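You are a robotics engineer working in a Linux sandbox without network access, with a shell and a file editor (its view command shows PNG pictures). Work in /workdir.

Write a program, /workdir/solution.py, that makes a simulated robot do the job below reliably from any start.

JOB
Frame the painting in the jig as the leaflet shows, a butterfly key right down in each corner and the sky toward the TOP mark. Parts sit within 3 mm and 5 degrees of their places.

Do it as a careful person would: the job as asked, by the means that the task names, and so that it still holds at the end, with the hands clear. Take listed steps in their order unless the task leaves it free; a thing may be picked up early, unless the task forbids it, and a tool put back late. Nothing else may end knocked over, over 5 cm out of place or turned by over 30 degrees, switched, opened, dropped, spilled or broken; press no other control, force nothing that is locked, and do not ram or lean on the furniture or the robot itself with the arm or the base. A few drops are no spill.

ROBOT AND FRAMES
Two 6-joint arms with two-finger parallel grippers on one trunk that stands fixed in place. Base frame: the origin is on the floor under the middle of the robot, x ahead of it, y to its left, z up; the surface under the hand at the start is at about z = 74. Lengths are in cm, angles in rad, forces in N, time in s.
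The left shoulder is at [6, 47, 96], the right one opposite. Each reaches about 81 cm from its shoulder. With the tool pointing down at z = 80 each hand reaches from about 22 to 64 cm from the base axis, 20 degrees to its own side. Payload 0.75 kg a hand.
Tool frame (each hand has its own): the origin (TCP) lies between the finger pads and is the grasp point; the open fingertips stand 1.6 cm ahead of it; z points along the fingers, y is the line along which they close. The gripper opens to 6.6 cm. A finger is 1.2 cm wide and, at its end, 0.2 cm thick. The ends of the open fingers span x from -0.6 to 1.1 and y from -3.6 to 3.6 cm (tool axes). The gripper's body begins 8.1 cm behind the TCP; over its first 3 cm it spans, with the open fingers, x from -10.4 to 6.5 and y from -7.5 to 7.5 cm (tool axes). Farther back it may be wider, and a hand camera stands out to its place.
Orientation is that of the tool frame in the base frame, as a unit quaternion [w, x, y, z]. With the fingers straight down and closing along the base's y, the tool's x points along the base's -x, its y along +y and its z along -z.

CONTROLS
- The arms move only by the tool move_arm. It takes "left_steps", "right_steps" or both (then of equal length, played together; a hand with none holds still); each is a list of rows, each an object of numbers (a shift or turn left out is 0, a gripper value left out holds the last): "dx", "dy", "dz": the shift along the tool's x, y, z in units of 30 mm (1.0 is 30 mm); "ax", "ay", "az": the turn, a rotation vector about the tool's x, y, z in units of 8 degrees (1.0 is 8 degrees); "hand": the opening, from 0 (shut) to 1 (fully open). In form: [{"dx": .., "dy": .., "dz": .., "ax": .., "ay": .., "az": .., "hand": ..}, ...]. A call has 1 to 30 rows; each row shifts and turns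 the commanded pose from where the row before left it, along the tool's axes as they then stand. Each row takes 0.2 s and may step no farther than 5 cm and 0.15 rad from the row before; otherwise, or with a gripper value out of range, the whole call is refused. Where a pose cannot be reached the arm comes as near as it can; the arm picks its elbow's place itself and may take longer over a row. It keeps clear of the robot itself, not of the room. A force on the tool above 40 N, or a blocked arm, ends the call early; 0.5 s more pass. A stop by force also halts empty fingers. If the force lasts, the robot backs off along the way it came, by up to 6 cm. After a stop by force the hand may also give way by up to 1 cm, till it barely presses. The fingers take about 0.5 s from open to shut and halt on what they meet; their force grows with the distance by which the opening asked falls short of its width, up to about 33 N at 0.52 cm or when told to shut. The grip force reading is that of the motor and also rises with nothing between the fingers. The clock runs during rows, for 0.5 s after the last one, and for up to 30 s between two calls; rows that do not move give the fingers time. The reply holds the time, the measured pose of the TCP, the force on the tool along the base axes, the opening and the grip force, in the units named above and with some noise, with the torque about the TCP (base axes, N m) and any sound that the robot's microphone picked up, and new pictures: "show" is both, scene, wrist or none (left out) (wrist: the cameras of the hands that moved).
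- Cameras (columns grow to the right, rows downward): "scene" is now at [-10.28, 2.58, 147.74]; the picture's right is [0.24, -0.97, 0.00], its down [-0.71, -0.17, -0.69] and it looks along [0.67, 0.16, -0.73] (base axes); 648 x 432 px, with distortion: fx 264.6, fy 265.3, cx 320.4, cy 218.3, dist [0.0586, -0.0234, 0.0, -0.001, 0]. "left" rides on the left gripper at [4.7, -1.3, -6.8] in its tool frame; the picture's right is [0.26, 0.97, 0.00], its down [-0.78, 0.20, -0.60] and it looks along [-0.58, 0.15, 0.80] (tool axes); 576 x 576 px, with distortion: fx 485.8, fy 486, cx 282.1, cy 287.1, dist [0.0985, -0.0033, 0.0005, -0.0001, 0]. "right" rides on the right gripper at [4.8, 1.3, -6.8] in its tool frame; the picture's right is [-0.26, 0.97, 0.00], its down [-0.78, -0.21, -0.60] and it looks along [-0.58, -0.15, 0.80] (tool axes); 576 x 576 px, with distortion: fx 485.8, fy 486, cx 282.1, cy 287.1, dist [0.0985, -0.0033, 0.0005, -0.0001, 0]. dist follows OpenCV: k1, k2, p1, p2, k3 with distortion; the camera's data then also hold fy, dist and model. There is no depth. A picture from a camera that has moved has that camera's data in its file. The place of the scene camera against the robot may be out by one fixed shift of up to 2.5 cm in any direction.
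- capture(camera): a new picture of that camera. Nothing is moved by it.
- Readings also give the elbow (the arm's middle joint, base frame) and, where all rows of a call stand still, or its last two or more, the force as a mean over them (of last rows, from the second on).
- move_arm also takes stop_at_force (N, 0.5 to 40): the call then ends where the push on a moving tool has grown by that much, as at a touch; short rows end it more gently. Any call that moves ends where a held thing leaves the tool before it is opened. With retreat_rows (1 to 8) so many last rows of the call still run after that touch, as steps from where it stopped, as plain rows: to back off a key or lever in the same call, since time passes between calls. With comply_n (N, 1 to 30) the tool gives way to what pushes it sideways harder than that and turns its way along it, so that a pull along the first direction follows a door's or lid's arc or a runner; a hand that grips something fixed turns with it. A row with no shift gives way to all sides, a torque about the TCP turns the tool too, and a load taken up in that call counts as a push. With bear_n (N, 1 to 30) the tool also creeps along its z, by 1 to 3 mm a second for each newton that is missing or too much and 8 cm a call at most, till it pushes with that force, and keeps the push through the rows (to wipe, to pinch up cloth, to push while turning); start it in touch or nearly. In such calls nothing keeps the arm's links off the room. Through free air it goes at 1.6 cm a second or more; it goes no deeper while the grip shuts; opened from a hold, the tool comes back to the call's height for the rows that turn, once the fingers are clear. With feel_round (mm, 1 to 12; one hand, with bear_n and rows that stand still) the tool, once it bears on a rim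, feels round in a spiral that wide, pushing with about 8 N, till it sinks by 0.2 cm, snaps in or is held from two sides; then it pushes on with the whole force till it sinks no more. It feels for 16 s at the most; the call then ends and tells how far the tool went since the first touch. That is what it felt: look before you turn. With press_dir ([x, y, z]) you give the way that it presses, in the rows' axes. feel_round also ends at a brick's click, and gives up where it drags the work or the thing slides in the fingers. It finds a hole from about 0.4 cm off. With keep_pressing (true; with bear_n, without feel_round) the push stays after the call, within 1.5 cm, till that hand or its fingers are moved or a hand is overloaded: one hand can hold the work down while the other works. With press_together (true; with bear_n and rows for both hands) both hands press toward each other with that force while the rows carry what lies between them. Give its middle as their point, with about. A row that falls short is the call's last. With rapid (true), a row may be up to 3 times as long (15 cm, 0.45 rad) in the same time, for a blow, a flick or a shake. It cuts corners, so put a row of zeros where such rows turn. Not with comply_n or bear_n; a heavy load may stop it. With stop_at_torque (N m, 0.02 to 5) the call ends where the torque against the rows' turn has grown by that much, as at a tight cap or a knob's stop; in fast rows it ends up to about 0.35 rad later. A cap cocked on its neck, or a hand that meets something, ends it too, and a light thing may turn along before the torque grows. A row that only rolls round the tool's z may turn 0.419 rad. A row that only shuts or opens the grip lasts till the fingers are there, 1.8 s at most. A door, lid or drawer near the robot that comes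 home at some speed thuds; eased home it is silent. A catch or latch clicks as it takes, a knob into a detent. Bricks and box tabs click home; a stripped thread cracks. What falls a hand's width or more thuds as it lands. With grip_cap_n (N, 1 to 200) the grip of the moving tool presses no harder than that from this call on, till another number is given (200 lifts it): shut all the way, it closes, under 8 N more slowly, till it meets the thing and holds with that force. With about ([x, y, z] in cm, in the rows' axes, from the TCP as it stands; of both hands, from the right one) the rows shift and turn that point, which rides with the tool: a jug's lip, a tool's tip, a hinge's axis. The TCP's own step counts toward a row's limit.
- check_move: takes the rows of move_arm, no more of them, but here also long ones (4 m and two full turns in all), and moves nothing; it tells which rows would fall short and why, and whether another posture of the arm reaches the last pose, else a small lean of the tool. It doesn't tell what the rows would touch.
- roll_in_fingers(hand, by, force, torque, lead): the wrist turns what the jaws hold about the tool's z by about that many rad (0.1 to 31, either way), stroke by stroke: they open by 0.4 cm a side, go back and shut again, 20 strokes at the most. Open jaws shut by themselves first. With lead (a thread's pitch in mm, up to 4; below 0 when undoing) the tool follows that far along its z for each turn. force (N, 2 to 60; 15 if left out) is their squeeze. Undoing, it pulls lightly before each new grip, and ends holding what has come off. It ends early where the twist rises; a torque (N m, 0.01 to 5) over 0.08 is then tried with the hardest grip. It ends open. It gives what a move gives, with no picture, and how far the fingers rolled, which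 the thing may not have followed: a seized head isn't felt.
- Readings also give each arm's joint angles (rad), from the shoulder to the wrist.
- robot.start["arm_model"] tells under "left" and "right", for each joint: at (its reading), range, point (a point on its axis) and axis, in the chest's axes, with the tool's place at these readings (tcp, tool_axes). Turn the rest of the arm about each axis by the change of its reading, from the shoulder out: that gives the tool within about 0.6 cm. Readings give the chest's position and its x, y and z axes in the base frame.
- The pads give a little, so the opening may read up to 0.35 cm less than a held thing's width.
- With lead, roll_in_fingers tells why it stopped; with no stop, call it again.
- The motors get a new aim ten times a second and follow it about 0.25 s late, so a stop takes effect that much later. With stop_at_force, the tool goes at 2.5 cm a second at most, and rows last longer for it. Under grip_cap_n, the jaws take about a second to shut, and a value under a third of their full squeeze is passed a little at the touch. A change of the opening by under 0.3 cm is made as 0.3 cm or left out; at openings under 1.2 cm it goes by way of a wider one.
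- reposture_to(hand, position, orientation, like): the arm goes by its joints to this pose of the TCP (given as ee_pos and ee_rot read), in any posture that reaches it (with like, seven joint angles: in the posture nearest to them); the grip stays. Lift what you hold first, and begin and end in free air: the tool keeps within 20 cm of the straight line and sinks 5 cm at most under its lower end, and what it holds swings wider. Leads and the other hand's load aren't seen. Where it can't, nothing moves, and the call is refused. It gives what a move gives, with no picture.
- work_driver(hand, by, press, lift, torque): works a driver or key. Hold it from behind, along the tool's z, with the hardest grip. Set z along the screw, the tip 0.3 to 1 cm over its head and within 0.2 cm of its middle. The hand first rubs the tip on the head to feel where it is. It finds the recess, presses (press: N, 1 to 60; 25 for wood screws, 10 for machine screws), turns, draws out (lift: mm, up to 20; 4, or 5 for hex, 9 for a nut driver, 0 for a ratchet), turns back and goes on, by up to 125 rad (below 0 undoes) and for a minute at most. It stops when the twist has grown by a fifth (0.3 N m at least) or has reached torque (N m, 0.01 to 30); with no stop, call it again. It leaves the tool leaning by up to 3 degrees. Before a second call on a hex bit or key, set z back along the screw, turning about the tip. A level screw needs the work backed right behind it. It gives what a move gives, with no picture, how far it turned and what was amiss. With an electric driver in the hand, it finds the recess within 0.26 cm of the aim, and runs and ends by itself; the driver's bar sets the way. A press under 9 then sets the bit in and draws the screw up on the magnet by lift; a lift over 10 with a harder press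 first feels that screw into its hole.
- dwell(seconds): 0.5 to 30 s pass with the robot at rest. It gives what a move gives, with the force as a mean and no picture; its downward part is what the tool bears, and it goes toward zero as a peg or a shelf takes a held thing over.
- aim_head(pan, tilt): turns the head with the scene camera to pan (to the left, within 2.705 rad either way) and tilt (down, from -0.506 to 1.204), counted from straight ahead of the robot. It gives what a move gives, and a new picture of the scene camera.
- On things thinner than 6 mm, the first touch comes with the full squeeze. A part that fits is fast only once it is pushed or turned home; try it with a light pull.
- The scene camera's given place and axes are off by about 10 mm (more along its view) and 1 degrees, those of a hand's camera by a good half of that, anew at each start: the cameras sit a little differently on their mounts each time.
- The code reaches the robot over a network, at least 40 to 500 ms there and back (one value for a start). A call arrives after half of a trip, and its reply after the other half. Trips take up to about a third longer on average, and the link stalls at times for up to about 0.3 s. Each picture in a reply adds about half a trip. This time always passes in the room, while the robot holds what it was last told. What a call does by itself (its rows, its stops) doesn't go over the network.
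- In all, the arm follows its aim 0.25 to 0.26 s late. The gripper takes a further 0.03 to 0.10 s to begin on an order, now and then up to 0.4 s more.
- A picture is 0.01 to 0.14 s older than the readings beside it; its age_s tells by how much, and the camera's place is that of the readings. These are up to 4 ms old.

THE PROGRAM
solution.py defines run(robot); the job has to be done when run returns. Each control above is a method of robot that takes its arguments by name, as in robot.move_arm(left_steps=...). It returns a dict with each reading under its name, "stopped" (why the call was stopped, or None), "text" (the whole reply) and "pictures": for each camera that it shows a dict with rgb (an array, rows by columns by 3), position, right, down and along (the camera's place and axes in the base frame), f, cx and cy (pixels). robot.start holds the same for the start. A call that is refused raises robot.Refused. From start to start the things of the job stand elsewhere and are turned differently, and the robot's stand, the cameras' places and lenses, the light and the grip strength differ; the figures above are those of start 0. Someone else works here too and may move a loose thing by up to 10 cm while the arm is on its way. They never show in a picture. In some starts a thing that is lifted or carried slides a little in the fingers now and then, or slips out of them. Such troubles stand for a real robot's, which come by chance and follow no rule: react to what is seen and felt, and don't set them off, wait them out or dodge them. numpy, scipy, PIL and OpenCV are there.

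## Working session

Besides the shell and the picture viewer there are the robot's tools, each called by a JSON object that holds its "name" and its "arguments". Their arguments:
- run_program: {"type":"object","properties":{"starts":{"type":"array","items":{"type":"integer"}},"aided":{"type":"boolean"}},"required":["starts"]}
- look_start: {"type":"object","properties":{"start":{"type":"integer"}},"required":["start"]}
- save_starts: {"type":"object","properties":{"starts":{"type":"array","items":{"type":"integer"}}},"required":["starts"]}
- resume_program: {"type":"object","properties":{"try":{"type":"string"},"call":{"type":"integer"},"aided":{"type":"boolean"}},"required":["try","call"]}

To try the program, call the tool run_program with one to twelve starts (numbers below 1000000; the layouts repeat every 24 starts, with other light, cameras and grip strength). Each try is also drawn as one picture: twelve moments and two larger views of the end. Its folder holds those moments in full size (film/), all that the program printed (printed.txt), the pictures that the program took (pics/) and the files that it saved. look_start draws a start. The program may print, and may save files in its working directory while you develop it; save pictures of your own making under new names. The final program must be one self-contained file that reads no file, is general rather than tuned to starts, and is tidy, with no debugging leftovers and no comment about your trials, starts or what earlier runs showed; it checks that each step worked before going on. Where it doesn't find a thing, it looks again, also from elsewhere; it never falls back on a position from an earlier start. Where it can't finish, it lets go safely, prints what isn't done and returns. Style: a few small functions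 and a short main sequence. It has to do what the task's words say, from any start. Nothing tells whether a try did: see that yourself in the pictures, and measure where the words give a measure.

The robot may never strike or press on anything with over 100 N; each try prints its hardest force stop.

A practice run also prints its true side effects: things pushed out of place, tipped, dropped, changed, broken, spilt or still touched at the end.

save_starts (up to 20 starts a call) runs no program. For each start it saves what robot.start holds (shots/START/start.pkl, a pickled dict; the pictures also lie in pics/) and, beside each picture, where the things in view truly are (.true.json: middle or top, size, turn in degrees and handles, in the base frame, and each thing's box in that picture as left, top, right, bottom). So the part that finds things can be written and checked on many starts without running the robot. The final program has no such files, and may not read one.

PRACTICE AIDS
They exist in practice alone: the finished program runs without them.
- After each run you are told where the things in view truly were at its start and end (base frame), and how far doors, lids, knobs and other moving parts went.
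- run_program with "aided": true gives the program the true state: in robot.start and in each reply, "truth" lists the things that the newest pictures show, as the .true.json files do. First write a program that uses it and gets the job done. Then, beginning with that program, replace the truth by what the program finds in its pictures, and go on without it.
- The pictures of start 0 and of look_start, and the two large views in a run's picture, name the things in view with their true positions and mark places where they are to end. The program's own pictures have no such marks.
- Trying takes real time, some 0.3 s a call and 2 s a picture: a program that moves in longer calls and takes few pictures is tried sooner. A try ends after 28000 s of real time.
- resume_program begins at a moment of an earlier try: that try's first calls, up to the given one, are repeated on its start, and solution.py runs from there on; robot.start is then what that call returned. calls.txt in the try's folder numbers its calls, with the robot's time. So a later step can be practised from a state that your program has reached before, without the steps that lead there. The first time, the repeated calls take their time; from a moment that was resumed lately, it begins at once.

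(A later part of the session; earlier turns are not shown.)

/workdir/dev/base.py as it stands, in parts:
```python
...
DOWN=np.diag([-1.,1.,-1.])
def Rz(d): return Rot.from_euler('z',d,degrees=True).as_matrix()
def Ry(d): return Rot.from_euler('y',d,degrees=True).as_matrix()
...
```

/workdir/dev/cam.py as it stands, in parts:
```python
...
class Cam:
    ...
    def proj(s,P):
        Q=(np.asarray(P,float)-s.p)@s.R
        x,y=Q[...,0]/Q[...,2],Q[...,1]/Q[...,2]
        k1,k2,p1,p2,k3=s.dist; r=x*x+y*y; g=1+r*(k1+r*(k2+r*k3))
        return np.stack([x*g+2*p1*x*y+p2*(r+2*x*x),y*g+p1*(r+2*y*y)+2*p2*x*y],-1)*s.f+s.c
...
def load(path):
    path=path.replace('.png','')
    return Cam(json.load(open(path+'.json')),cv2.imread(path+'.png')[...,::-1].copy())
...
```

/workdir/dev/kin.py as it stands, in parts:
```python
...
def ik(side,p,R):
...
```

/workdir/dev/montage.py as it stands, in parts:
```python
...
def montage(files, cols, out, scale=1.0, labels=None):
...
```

View /workdir/dev/m.png

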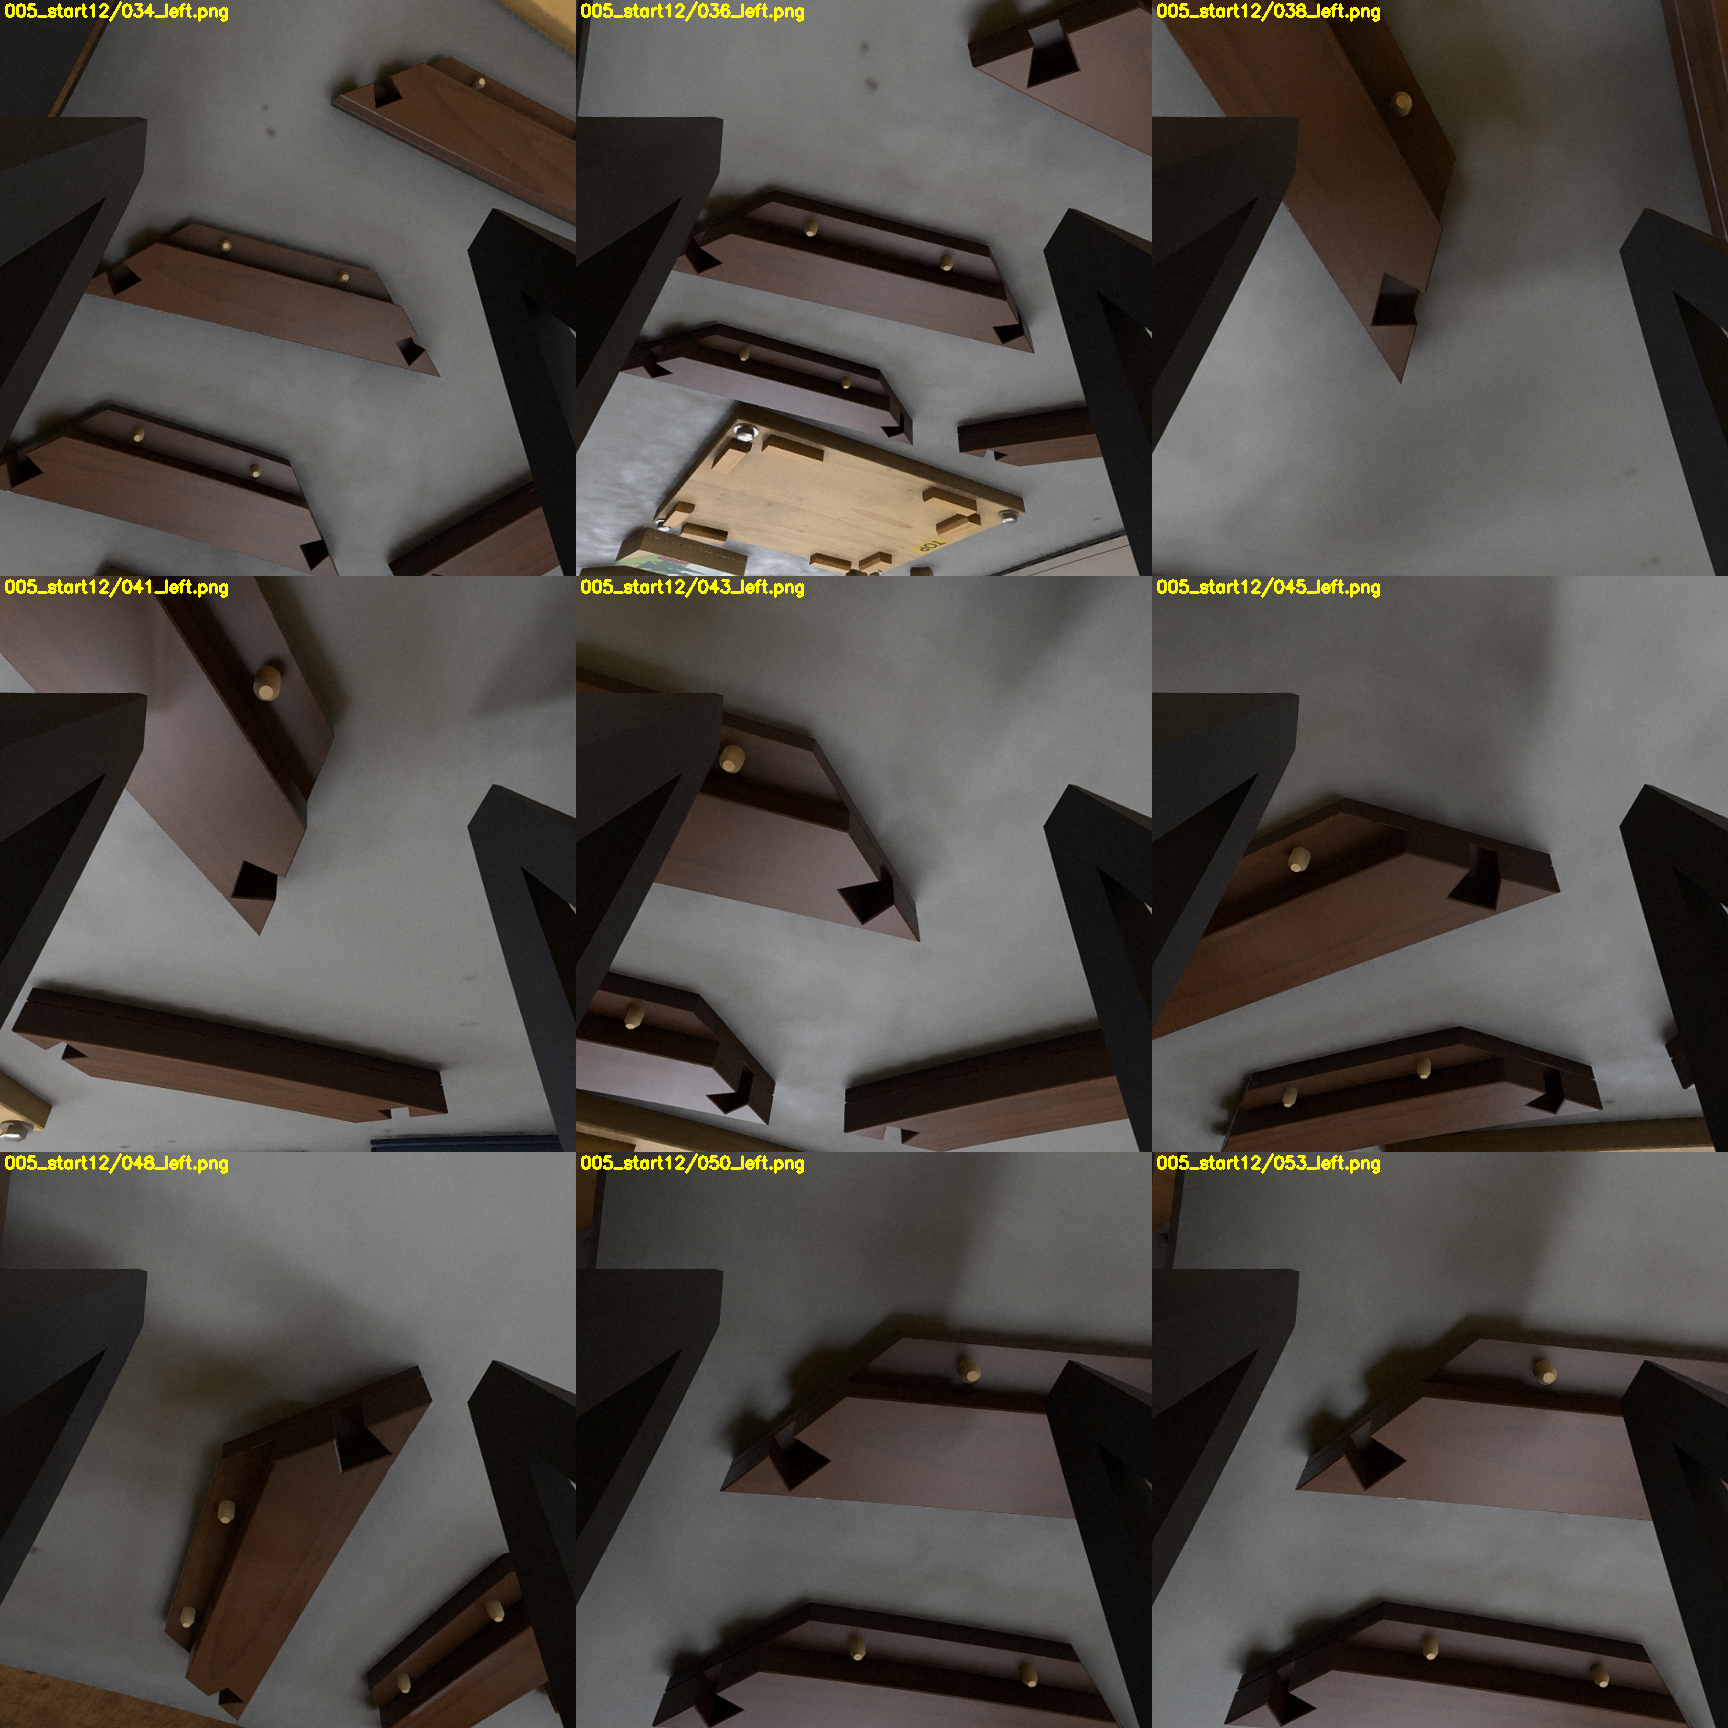

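View /workdir/dev/m2.png

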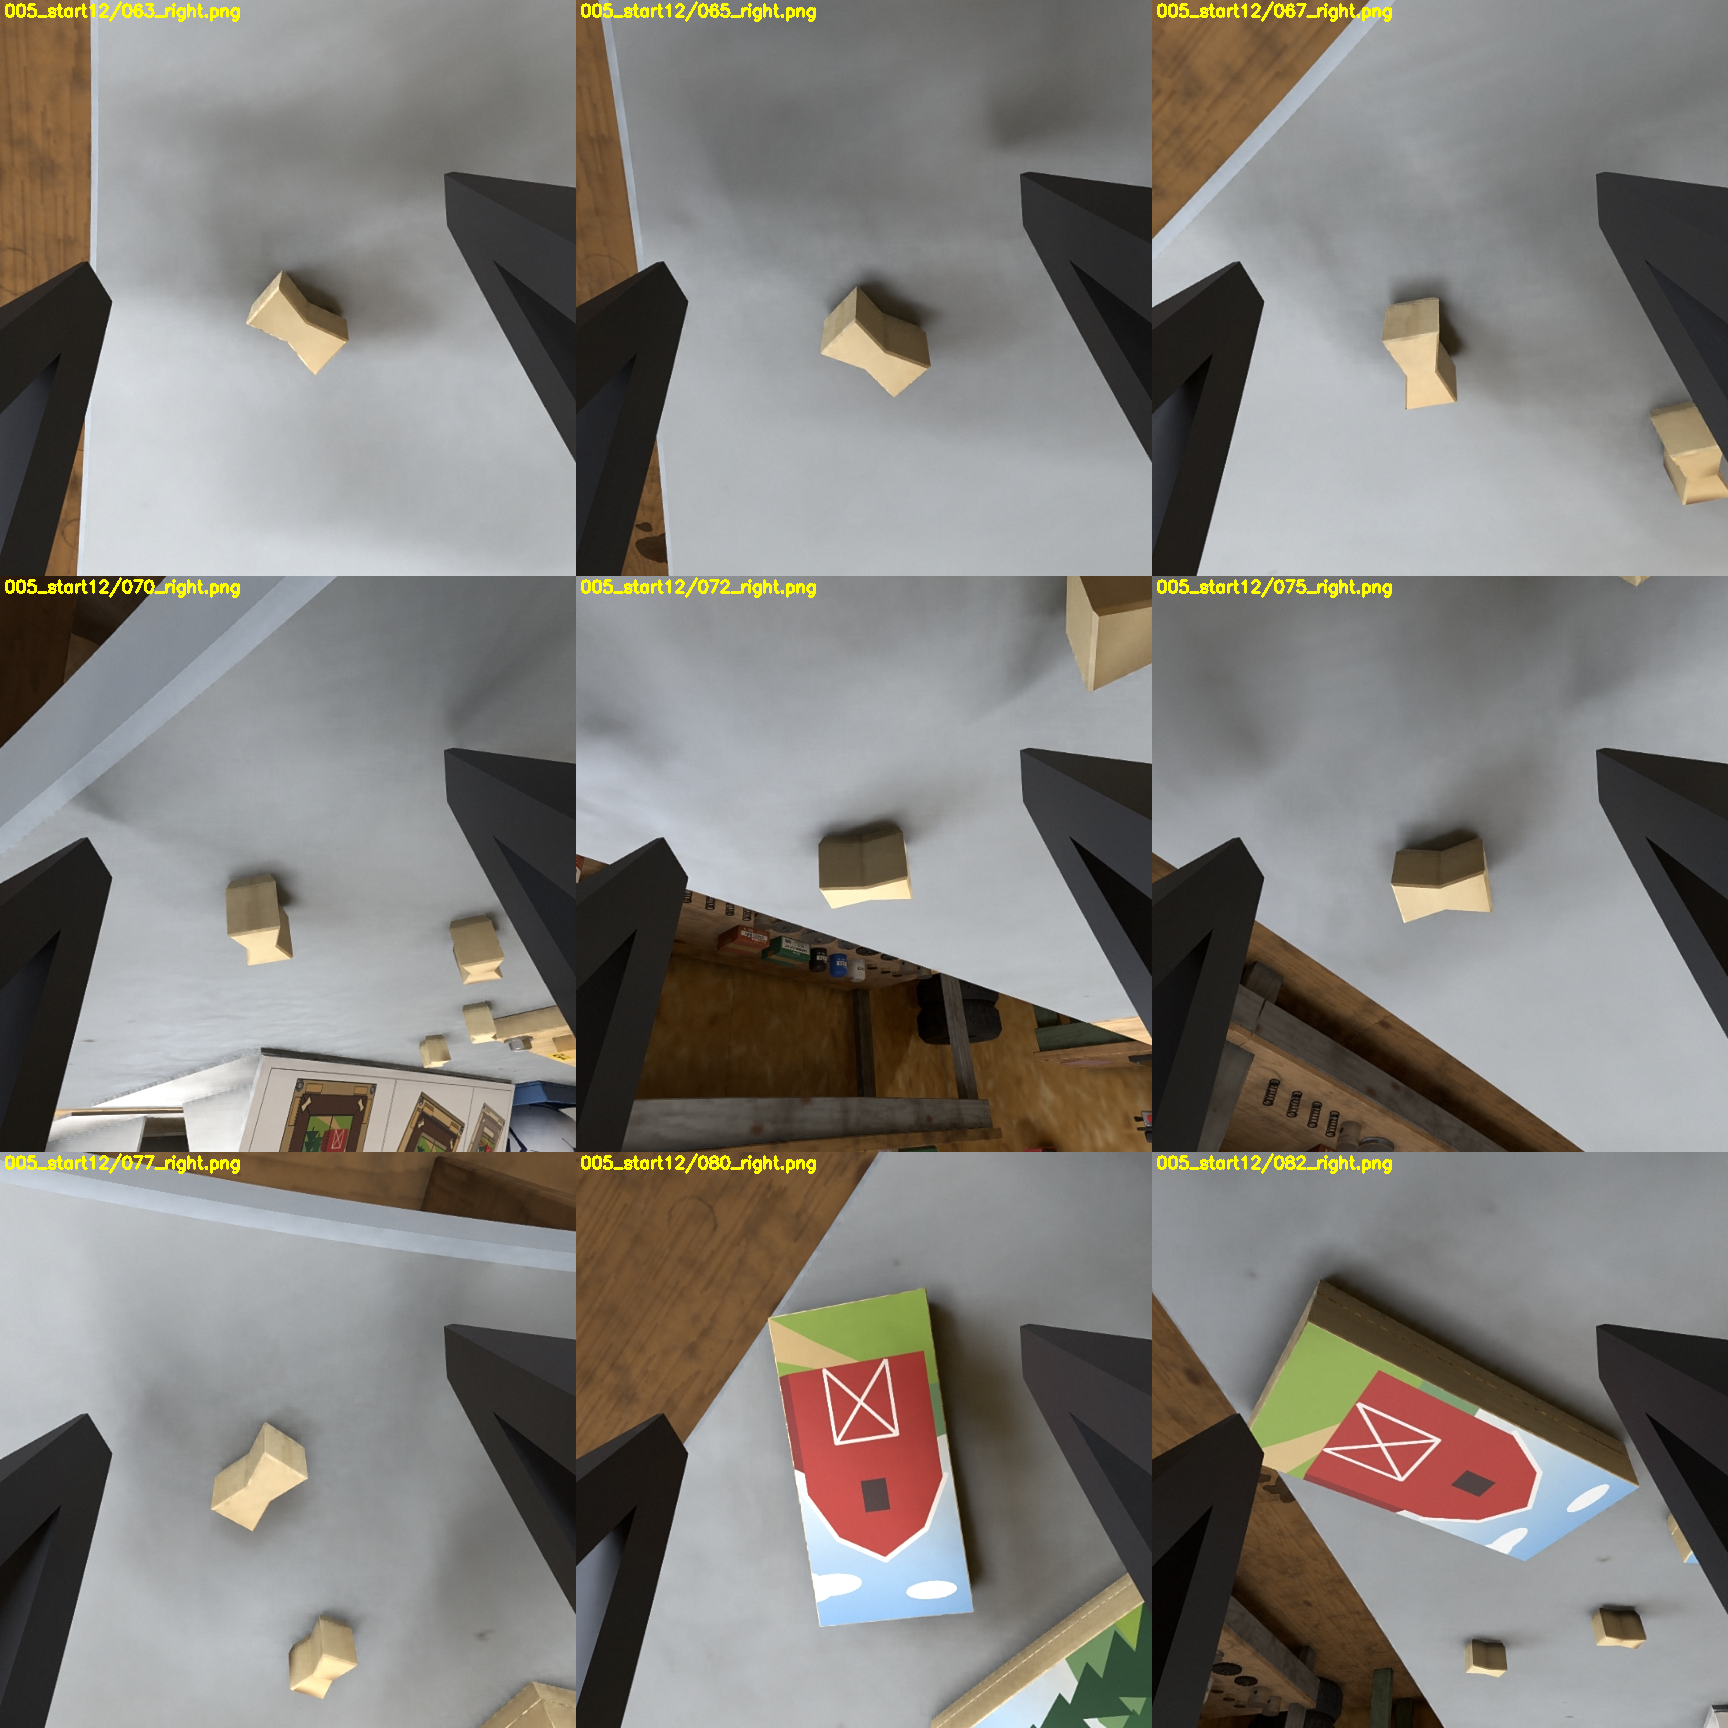

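```bash
cd /workdir; cat > dev/crop.py <<'E'
import cv2,numpy as np
def crop(f,x,y,w,h=None,s=5,g=1.0,grid=True):
    h=h or w
    im=cv2.imread(f) if isinstance(f,str) else f
    M=np.array([[1/s,0,x-0.5+0.5/s],[0,1/s,y-0.5+0.5/s]])
    c=cv2.warpAffine(im,M,(int(w*s),int(h*s)),flags=cv2.INTER_CUBIC|cv2.WARP_INVERSE_MAP)
    c=(255*(c/255.)**g).astype(np.uint8)
    if grid:
        for u in range((x//20+1)*20,x+w,20):
            p=int((u-x+.5)*s); cv2.line(c,(p,0),(p,8),(0,255,0),1); cv2.putText(c,str(u),(p-12,20),0,0.4,(0,255,0),1)
        for v in range((y//20+1)*20,y+h,20):
            p=int((v-y+.5)*s); cv2.line(c,(0,p),(8,p),(0,255,0),1); cv2.putText(c,str(v),(10,p+4),0,0.4,(0,255,0),1)
    return c
E
cd dev; python3 - <<'E'
from crop import *; from montage import montage
P='../runs/005_start12/pics/'
montage([crop(P+'045_left.png',260,210,160,g=.45,s=3.5),crop(P+'048_left.png',290,190,160,g=.45,s=3.5),crop(P+'050_left.png',130,220,160,g=.45,s=3.5),
crop(P+'043_left.png',130,440,160,g=.45,s=3.5),crop(P+'038_left.png',170,240,160,g=.45,s=3.5),crop(P+'043_left.png',110,130,112,g=.45,s=5),
crop(P+'072_right.png',230,235,112,g=.7),crop(P+'070_right.png',205,285,112,g=.7),crop(P+'072_right.png',464,0,112,g=.7)],3,'m.png')
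E
```

```text
(no output)
```

View /workdir/dev/m.png

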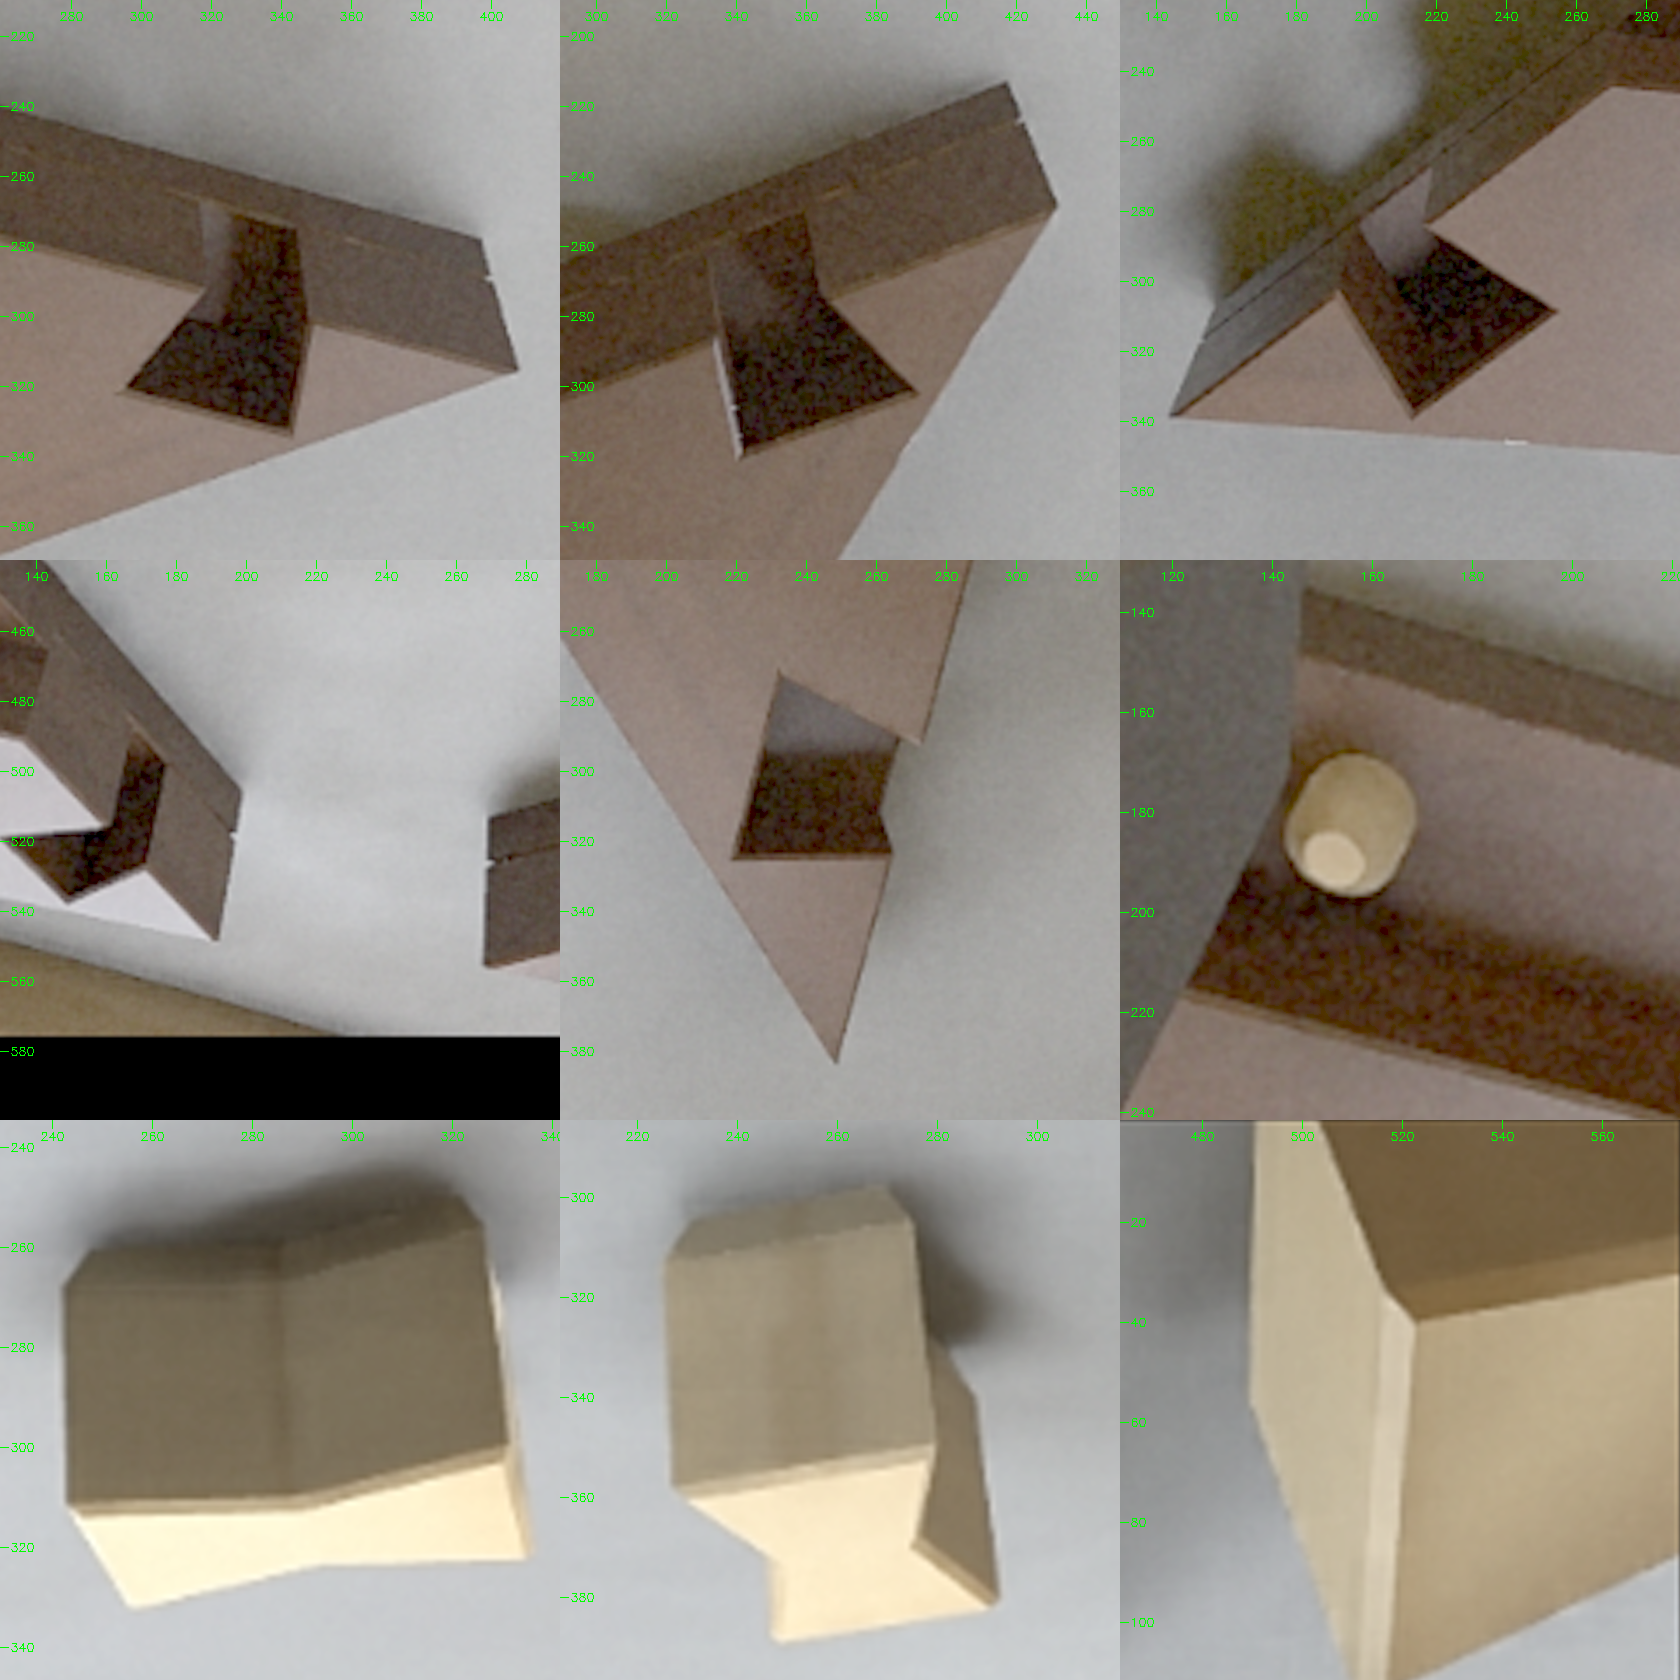

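```bash
cd /workdir/dev; python3 - <<'E'
import pickle,re,numpy as np
from kin import *; from base import *
np.set_printoptions(precision=2,suppress=True,linewidth=170)
LOG=pickle.load(open('../runs/005_start12/log.pkl','rb'))
def tool(head,tilt): return Rz(head)@Ry(-tilt)@DOWN
J=np.array([41.5,8,75]);C=np.array([29.5,35.1,75]);K=np.array([51.7,-26,74.8]);K2=np.array([32.5,-25,75])
V=[('left',)+v for v in [(J,32,-40,-10),(J,26,-90,0),(J,26,0,0),(J,26,-45,20),(J+[-7,7,0],15,-45,0),(J+[7,7,0],15,-45,5),(J+[7,-7,0],15,-45,15),(J+[-7,-7,0],15,-45,5),(J+[-7,7,0],15,-135,-10),(J+[7,7,0],15,45,-10),(J+[-7,7,0],15,-45,-25),(J+[7,7,0],15,-45,-25)]+[(C,24,-76,-30),(C,22,-76,10),(C+[7,2,0],13,-30,-25),(C+[7,2,0],13,-30,10),(C+[7,2,0],13,-76,0),(C+[7,2,0],13,-120,0),(C+[7,2,0],13,-165,0),(C+[-7,-2,0],13,-76,-10),(C+[-7,-2,0],13,14,0),(C+[-7,-2,0],13,60,0),(C,13,104,0),(C,22,104,0)]]
V+=[('right',)+v for v in [(K,13,20,-15),(K,13,20,0),(K,13,60,0),(K,14,60,25),(K,14,-30,25),(K,13,-30,0),(K,13,110,0),(K2,20,46,-30),(K2,18,0,10),(K2,18,90,10)]]
prev=None
for (side,t,d,h,tl),r in zip(V,LOG):
    R=tool(h,tl); s=1 if side=='left' else -1
    p=np.array(t)-R@(np.array([4.75,-1.3*s,-6.8])+np.array([-.58,.15*s,.8])*d)
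    q=ik(side,p,R); m=np.delete(r[side+'_joint angles'],2)
    if q is None: continue
    print(side[0],'q',m,'err mrad',np.round((m-q)*1e3),'moved',None if prev is None else np.sign(m-prev), (r['stopped'] or '')[:100])
    prev=m
print(LOG[19]['text'][:600])
E
```

```text
l q [0.92 0.4  1.37 0.03 1.55 0.23] err mrad [-4.  0.  7. -8.  1. 10.] moved None 
l q [ 0.72  0.39  1.63 -0.01  1.14 -0.84] err mrad [ 6. 15. -7. -9.  5. 13.] moved [-1. -1.  1. -1. -1. -1.] 
l q [ 1.02  0.54  1.38 -0.01  1.25  1.02] err mrad [-6.  6. -2. -5. 11. -8.] moved [ 1.  1. -1.  1.  1.  1.] 
l q [ 0.95  0.18  2.19 -0.14  0.46  0.29] err mrad [  3.  17. -14. -14.  19.  19.] moved [-1. -1.  1. -1. -1. -1.] 
l q [ 0.88  0.41  1.94 -0.01  0.8   0.09] err mrad [ 3. -7.  9. -7. -1.  6.] moved [-1.  1. -1.  1.  1. -1.] 
l q [ 0.65  0.63  1.55  0.01  0.89 -0.14] err mrad [ 2.  3. -2. -4. 13. 10.] moved [-1.  1. -1.  1.  1. -1.] 
l q [ 0.85  0.81  1.25 -0.03  0.84  0.07] err mrad [-1.  4. -1. -3. 18. -6.] moved [ 1.  1. -1. -1. -1.  1.] 
l q [ 1.06  0.69  1.46 -0.04  0.92  0.3 ] err mrad [ -1.  29. -14. -12.   7.   1.] moved [ 1. -1.  1. -1.  1.  1.] 
l q [ 0.86  0.5   1.78 -0.23  0.9  -1.35] err mrad [  3.  26. -14.  -0.  11.   6.] moved [-1. -1.  1. -1. -1. -1.] 
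l q [0.64 0.85 1.1  0.18 1.24 1.35] err mrad [ 5.  5. -5. -6. 13. -5.] moved [-1.  1. -1.  1.  1.  1.] 
l q [0.85 0.74 1.37 0.02 1.48 0.07] err mrad [ -4.  31. -19.  -5.  10.  11.] moved [ 1. -1.  1. -1.  1. -1.] 
l q [ 0.68  1.2   0.4  -0.05  1.96 -0.11] err mrad [  2.  -8. -26.  -3.  16.   8.] moved [-1.  1. -1. -1.  1. -1.] 
l q [ 0.71  0.05  2.17 -0.29  1.39 -0.47] err mrad [ -7.  14. -16.   1.  14.   5.] moved [ 1. -1.  1. -1. -1. -1.] 
l q [-0.01 -0.24  2.65  0.26  0.71 -1.53] err mrad [ 18.  -5. -12. -13.  14.  24.] moved [-1. -1.  1.  1. -1. -1.] 
l q [ 0.37  0.47  1.93 -0.07  1.17 -0.12] err mrad [-3. -9.  6.  1. -1. -8.] moved [ 1.  1. -1. -1.  1.  1.] 
l q [ 0.29  0.19  2.46  0.13  0.34 -0.36] err mrad [  7.   7. -17.  -7.  25.   7.] moved [-1. -1.  1.  1. -1. -1.] 
l q [ 0.26  0.25  2.3   0.    0.59 -1.06] err mrad [10. -9.  7.  0.  4. 15.] moved [-1.  1. -1. -1.  1. -1.] 
l q [ 0.23  0.29  2.22  0.    0.63 -1.86] err mrad [ 9. -7.  2.  2.  8.  9.] moved [-1.  1. -1.  1.  1. -1.] 
l q [ 0.25  0.34  2.14  0.    0.67 -2.62] err mrad [-0. -4.  0.  0. 13. 10.] moved [ 1.  1. -1. -1.  1. -1.] 
l q [ 0.69  0.11  2.54 -0.19  0.63 -0.65] err mrad [ -71.   20.  -41.  -31.   -2. -214.] moved [ 1. -1.  1. -1. -1.  1.] 
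l q [ 0.69  0.11  2.54 -0.19  0.63 -0.64] err mrad [ -140.    50.   -99.  -188.   180. -1708.] moved [ 0. -1.  1.  1.  0.  1.] 
l q [ 0.69  0.11  2.54 -0.19  0.63 -0.64] err mrad [ -128.     2.   -21.  -188.   150. -2498.] moved [0. 0. 0. 0. 0. 0.] 
l q [ 0.69  0.11  2.54 -0.19  0.63 -0.63] err mrad [  164.  -122.   192.  -188.    63. -2977.] moved [1. 0. 0. 0. 1. 1.] 
l q [ 0.61 -0.29  2.58 -0.15  0.97 -0.78] err mrad [   -2.  -432.   465.  -148.    84. -3210.] moved [-1. -1.  1.  1.  1. -1.] 
r q [0.43 0.85 1.17 0.01 1.39 0.08] err mrad [ -5.  -4.  14. -13.  -2.  -2.] moved [-1.  1. -1.  1.  1.  1.] 
r q [ 0.44  0.69  1.51 -0.01  0.96  0.1 ] err mrad [ -7.  27. -15. -10.  13.   1.] moved [ 1. -1.  1. -1. -1.  1.] 
r q [ 0.41  0.69  1.52 -0.02  0.95 -0.62] err mrad [  4.  21.  -2. -17.   2.  14.] moved [-1. -1.  1. -1. -1. -1.] 
r q [ 0.25  0.56  1.9   0.68  0.48 -1.38] err mrad [ -0.  20. -13. -40.   6.  24.] moved [-1. -1.  1.  1. -1. -1.] 
r q [ 0.68  0.65  1.69 -0.63  0.75  1.66] err mrad [ -9.  -1.  11. -13.   2.  -6.] moved [ 1.  1. -1. -1.  1.  1.] 
r q [ 0.48  0.72  1.44 -0.02  0.99  1.02] err mrad [ -2.   2.   6. -21.   2.  10.] moved [-1.  1. -1.  1.  1. -1.] 
r q [ 0.38  0.72  1.43 -0.02  1.   -1.53] err mrad [  4.   1.   4. -16.   3.  10.] moved [-1.  1. -1.  1.  1. -1.] 
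r q [ 0.75  0.46  1.72 -0.04  1.49 -0.04] err mrad [ -4.  23.  -9. -20.  -3.   0.] moved [ 1. -1.  1. -1.  1.  1.] 
r q [ 0.96  0.16  2.34 -0.29  0.58  1.19] err mrad [-12.  21.  -7. -22.   5.   7.] moved [ 1. -1.  1. -1. -1.  1.] 
r q [ 0.43  0.12  2.38  0.26  0.59 -1.35] err mrad [ -0.  -5.   9. -27.  -6.  16.] moved [-1. -1.  1.  1.  1. -1.] 
clock: 52.1
left_ee_pos: [23.68, 35.34, 79.12]
left_ee_rot: [-0.064, 0.677, 0.731, 0.052]
left_contact_force: [3.0, -0.7, -2.9]
left_ft_torque: [-0.01, -0.05, -0.09]
left_finger_gap: 6.6
left_finger_force: 0.0
left_joint angles: [0.688, 0.108, 0.0, 2.536, -0.19, 0.628, -0.646]
left_elbow: [13.1, 41.21, 125.2]
left hand out of reach, approached as far as the arm can: row 12 (row 12: the arm would meet the robot's body; short by 0.5 cm and 0.052 rad)
right_ee_pos: [40.96, -55.83, 94.32]
right_ee_rot: [-0.012, 0.001, 1.0, 0.003]
right_contact_force: [-0.6, 0.5, 0.0]
right_ft_torque: [-0.02, 0.0, 
```

```bash
cd /workdir/dev; cat > meas.py <<'E'
"""Offline tool: fit parametric solids to picture edges."""
import numpy as np, cv2
from scipy.spatial import ConvexHull
from scipy.spatial.transform import Rotation as Rot
from scipy.optimize import least_squares
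from cam import *
def prism(poly,z0,z1): return np.array([[x,y,z] for z in (z0,z1) for x,y in poly],float)
def loop(P): P=np.array(P,float); return [(P[i],P[(i+1)%len(P)]) for i in range(len(P))]
def path(P): P=np.array(P,float); return [(P[i],P[i+1]) for i in range(len(P)-1)]
def lift(poly,z): return [(x,y,z) for x,y in poly]
def planes(V): 
    e=ConvexHull(V).equations; _,i=np.unique(np.round(e,4),axis=0,return_index=True); return e[i]
def hidden(eye,P,solids,eps=0.03):
    out=np.zeros(len(P),bool)
    for E in solids:
        a=E[:,:3]@eye+E[:,3]+eps; b=P@E[:,:3].T+E[:,3]+eps
        with np.errstate(all='ignore'): t=a/(a-b)
        lo=np.where((a>0)&(b<=0),t,0).max(1); hi=np.where((a<=0)&(b>0),t,1).min(1)
        out|=(lo<hi)&~((a>0)&(b>0)).any(1)
    return out
def T(v): 
    M=np.eye(4); M[:3,:3]=Rot.from_rotvec(v[3:]).as_matrix(); M[:3,3]=v[:3]; return M
def ap(M,P): return P@M[:3,:3].T+M[:3,3]
def search(img,uv,n,k):
    s=np.arange(-k-1,k+1.01,0.5); t=np.stack([-n[:,1],n[:,0]],1)
    prof=0
    for o in (-2,-1,0,1,2):
        q=(uv[:,None]+s[None,:,None]*n[:,None]+o*t[:,None]).astype(np.float32)
        prof=prof+cv2.remap(img,q[...,0],q[...,1],cv2.INTER_LINEAR)/5
    g=np.linalg.norm(prof[:,2:]-prof[:,:-2],axis=2); s=s[1:-1]
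    pk=(g[:,1:-1]>=g[:,2:])&(g[:,1:-1]>=g[:,:-2])
    sc=np.where(pk,np.sqrt(g[:,1:-1])*np.exp(-(s[1:-1]/k)**2*.7),0); i=sc.argmax(1)+1; r=np.arange(len(i))
    a,b,c=g[r,i-1],g[r,i],g[r,i+1]
    return s[i]+0.25*(a-c)/np.minimum(a-2*b+c,-1e-6),b*(sc.max(1)>0)
def fit(model,par,free,views,ks=(14,10,6,4,3,2,2),thr=3.,sp=0.15,fixpose=False):
    """views: list of dict(cam,M (object->world),mask)"""
    par=dict(par)
    edges,_=model(par); ns=[max(2,int(np.linalg.norm(b-a)/sp)) for a,b in edges]
    idx=np.repeat(np.arange(len(edges)),ns); fr=np.concatenate([(np.arange(n)+.5)/n for n in ns])[:,None]
    def pts(par):
        E=np.array(model(par,False)[0]); return E[idx,0]*(1-fr)+E[idx,1]*fr,E[idx,1]-E[idx,0]
    for it,k in enumerate(ks):
        P,D=pts(par); S=[planes(v) for v in model(par)[1]]; D=D/np.linalg.norm(D,axis=1)[:,None]; obs=[]
        for v in views:
            c=v['cam']; W=ap(v['M'],P); uv=c.proj(W); t=c.proj(ap(v['M'],P+.01*D))-uv; t/=np.linalg.norm(t,axis=1)[:,None]; n=np.stack([t[:,1],-t[:,0]],1)
            ok=~hidden(ap(np.linalg.inv(v['M']),c.p),P,S)&((W-c.p)@c.R[:,2]>2)&(uv>6).all(1)&(uv<569).all(1)&(np.abs(((W-c.p)@c.R)[:,:2]).max(1)<.7*((W-c.p)@c.R)[:,2])
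            ok[ok]&=v['mask'][uv[ok,1].astype(int),uv[ok,0].astype(int)]==0
            img=cv2.GaussianBlur(16*np.sqrt(c.rgb.astype(np.float32)),(0,0),0.7)
            d,g=search(img,uv[ok],n[ok],k); good=g>thr; i=np.flatnonzero(ok)[good]
            obs.append((i,uv[i]+d[good,None]*n[i],n[i],np.minimum(1,g[good]/12)))
            v['vis']=uv[ok]; v['hit']=obs[-1][1]
        fr_=free if it>=2 else []
        def res(x):
            p=dict(par); p.update(zip(fr_,x[:len(fr_)])); P=pts(p)[0]; out=[]
            for j,(v,(i,q,n,w)) in enumerate(zip(views,obs)):
                dx=x[len(fr_)+6*j:][:6]
                out+= [w*((v['cam'].proj(ap(v['M']@T(dx*[1,1,1,.1,.1,.1]),P[i]))-q)*n).sum(1),dx*(1e3 if fixpose else .5)]
            return np.concatenate(out+[(x[:len(fr_)]-[par[f] for f in fr_])*2])
        x=np.r_[[par[f] for f in fr_],np.zeros(6*len(views))]
        for _ in range(5):
            r=res(x); J=np.stack([(res(x+1e-4*e)-r)/1e-4 for e in np.eye(len(x))],1); w=1/(1+(r/(k*.25))**2)
            x=x-np.linalg.solve(J.T@(J*w[:,None]),J.T@(w*r))
        par.update(zip(fr_,x[:len(fr_)]))
        for j,v in enumerate(views): v['M']=v['M']@T(x[len(fr_)+6*j:][:6]*[1,1,1,.1,.1,.1])
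    print('median',np.median(np.abs(r)),{k:round(float(v),3) for k,v in par.items()})
    return par
def draw(v,s=1.5,g=.6,box=None):
    im=(255*(v['cam'].rgb[...,::-1]/255.)**g).astype(np.uint8); im=cv2.resize(im,None,fx=s,fy=s,interpolation=cv2.INTER_CUBIC)
    for u in v['vis']: cv2.circle(im,tuple((((u+.5)*s-.5)*16).astype(int)),10,(0,255,0),-1,cv2.LINE_AA,4)
    if box: im=im[int(box[1]*s):int((box[1]+box[2])*s),int(box[0]*s):int((box[0]+box[2])*s)]
    return im
def pose(x,y,z,yaw): return T(np.array([x,y,z,0,0,np.radians(yaw)]))
def pnp(cam,P,uv,M):
    P=np.array(P,float); uv=np.array(uv,float)
    x=least_squares(lambda x:np.r_[(cam.proj(ap(M@T(x),P))-uv).ravel(),x*[.3,.3,.3,20,20,20]],np.zeros(6)).x
    return M@T(x)
def polymask(polys):
    m=np.zeros((576,576),np.uint8)
    for p in polys: cv2.fillPoly(m,[np.array(p)],1)
    return cv2.dilate(m,np.ones((9,9)))
ML12=polymask([[(0,115),(148,117),(144,175),(0,450)],[(492,207),(576,245),(576,576),(564,576),(467,250)]])
MR12=polymask([[(0,308),(88,260),(113,300),(55,576),(0,576)],[(444,172),(576,187),(576,465),(447,226)]])
def rail(p,solids=True):
    L,W,w,h,H=p['L'],p['W'],p['w'],p['h'],p['H']; E=[]; S=[]
    u=np.array([-1,1])/2**.5; n=np.array([-1,-1])/2**.5; tip=np.array([L,0])
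    sock=[tip+u*(p['s']-p['a']),tip+u*(p['s']-p['b'])+n*p['d'],tip+u*(p['s']+p['b'])+n*p['d'],tip+u*(p['s']+p['a'])]
    half=[tip]+sock+[np.array([L-w,w])]
    up=half+[q*[-1,1] for q in half[::-1]]; low=[(L,0),(L-W,W),(W-L,W),(-L,0)]
    E+=loop(lift(up,H))+loop(lift(low,0))+path(lift([(L-w,w),(L-W,W),(W-L,W),(w-L,w)],h))
    for q,z0,z1 in [(low[0],0,H),(low[3],0,H),(low[1],0,h),(low[2],0,h)]: E+=path([(*q,z0),(*q,z1)])
    if solids:
        S=[prism(low,0,h)]
        for m in (1,-1):
            foot=np.array([sock[1][0],0]); 
            for poly in ([tip,sock[0],sock[1],foot],[foot,sock[1],sock[2],(0,sock[2][1]),(0,0)],[sock[2],sock[3],half[-1],(0,w),(0,sock[2][1])]):
                S.append(prism(np.array(poly)*[m,1],h-.2,H))
        S.append(prism([(-4,0),(4,0),(4,w),(-4,w)],0,H)); S.append(prism([(-7,0),(7,0),(6,1.9),(-6,1.9)],0,H))
    return E,S
E
python3 - <<'E'
from meas import *; from montage import montage
P='../runs/005_start12/pics/'
par=dict(L=9.05,W=4.3,w=3.0,h=.6,H=1.8,s=2.1,a=.4,b=.7,d=1.1)
def M0(x,y,yaw): return pose(x,y,74,yaw)@pose(0,-2.15,0,0)
V=[]
tip=(9.05,0,1.8);tb=(9.05,0,0);inn=(6.05,3,1.8);led=(4.75,4.3,.6);m=lambda p:(-p[0],p[1],p[2])
for f,pts,uv in [('034',[tip,inn,m(inn),m(led),led],[(440,377),(401,306),(160,243),(191,221),(378,273)]),('036',[tip,m(inn),m(led),led],[(458,353),(158,230),(197,201),(416,254)]),
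  ('038',[tip,inn,led],[(249,383),(290,228),(303,157)]),('041',[tip,inn,led],[(260,359),(307,252),(334,163)]),('043',[tip,inn,led],[(343,365),(272,256),(237,175)]),
  ('045',[tip,tb,inn,led],[(408,316),(397,278),(254,276),(190,237)]),('048',[tip,tb,inn,m(inn)],[(432,249),(418,213),(273,317),(186,524)]),('050',[m(tip),m(inn),m(led)],[(144,338),(270,244),(327,186)])]:
    c=load(P+f+'_left'); V.append(dict(cam=c,M=pnp(c,pts,uv,M0(29.5,35.1,14)),mask=ML12))
par=fit(rail,par,['W','w','h','H','s','a','b','d'],V,ks=(10,8,8,6,4,3,2,2))
for v in V:
    D=np.linalg.inv(M0(29.5,35.1,14))@v['M']; print(np.round(D[:3,3],2),np.round(np.degrees(Rot.from_matrix(D[:3,:3]).as_rotvec()),2))
montage([draw(V[i],2.4,box=b) for i,b in ((1,(150,130,330)),(3,(120,50,330)),(4,(100,100,330)),(5,(120,120,330)),(6,(140,190,330)),(7,(120,120,330)))],3,'m.png',.75)
import pickle; pickle.dump((par,V),open('rail.pkl','wb'))
E
```

```text
median 0.13528874256020282 {'L': 9.05, 'W': 4.303, 'w': 2.998, 'h': 0.766, 'H': 1.752, 's': 2.097, 'a': 0.41, 'b': 0.7, 'd': 1.133}
[ 0.09 -0.12  0.18] [-1.65 -0.71 -1.22]
[ 0.44  0.58 -0.11] [ 0.35 -1.23 -1.13]
[-0.17  0.55  0.01] [-1.61 -0.69 -1.  ]
[-0.07  0.65 -0.09] [-1.9  -0.97 -1.52]
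[ 0.38  0.62 -0.08] [ 0.8  -0.85 -1.61]
[ 0.7   0.11 -0.2 ] [-0.46 -1.06 -1.45]
[ 0.6  -0.41 -0.29] [-0.04 -1.2  -1.62]
[ 0.14 -0.48 -0.3 ] [-2.95  1.93 -2.63]
```

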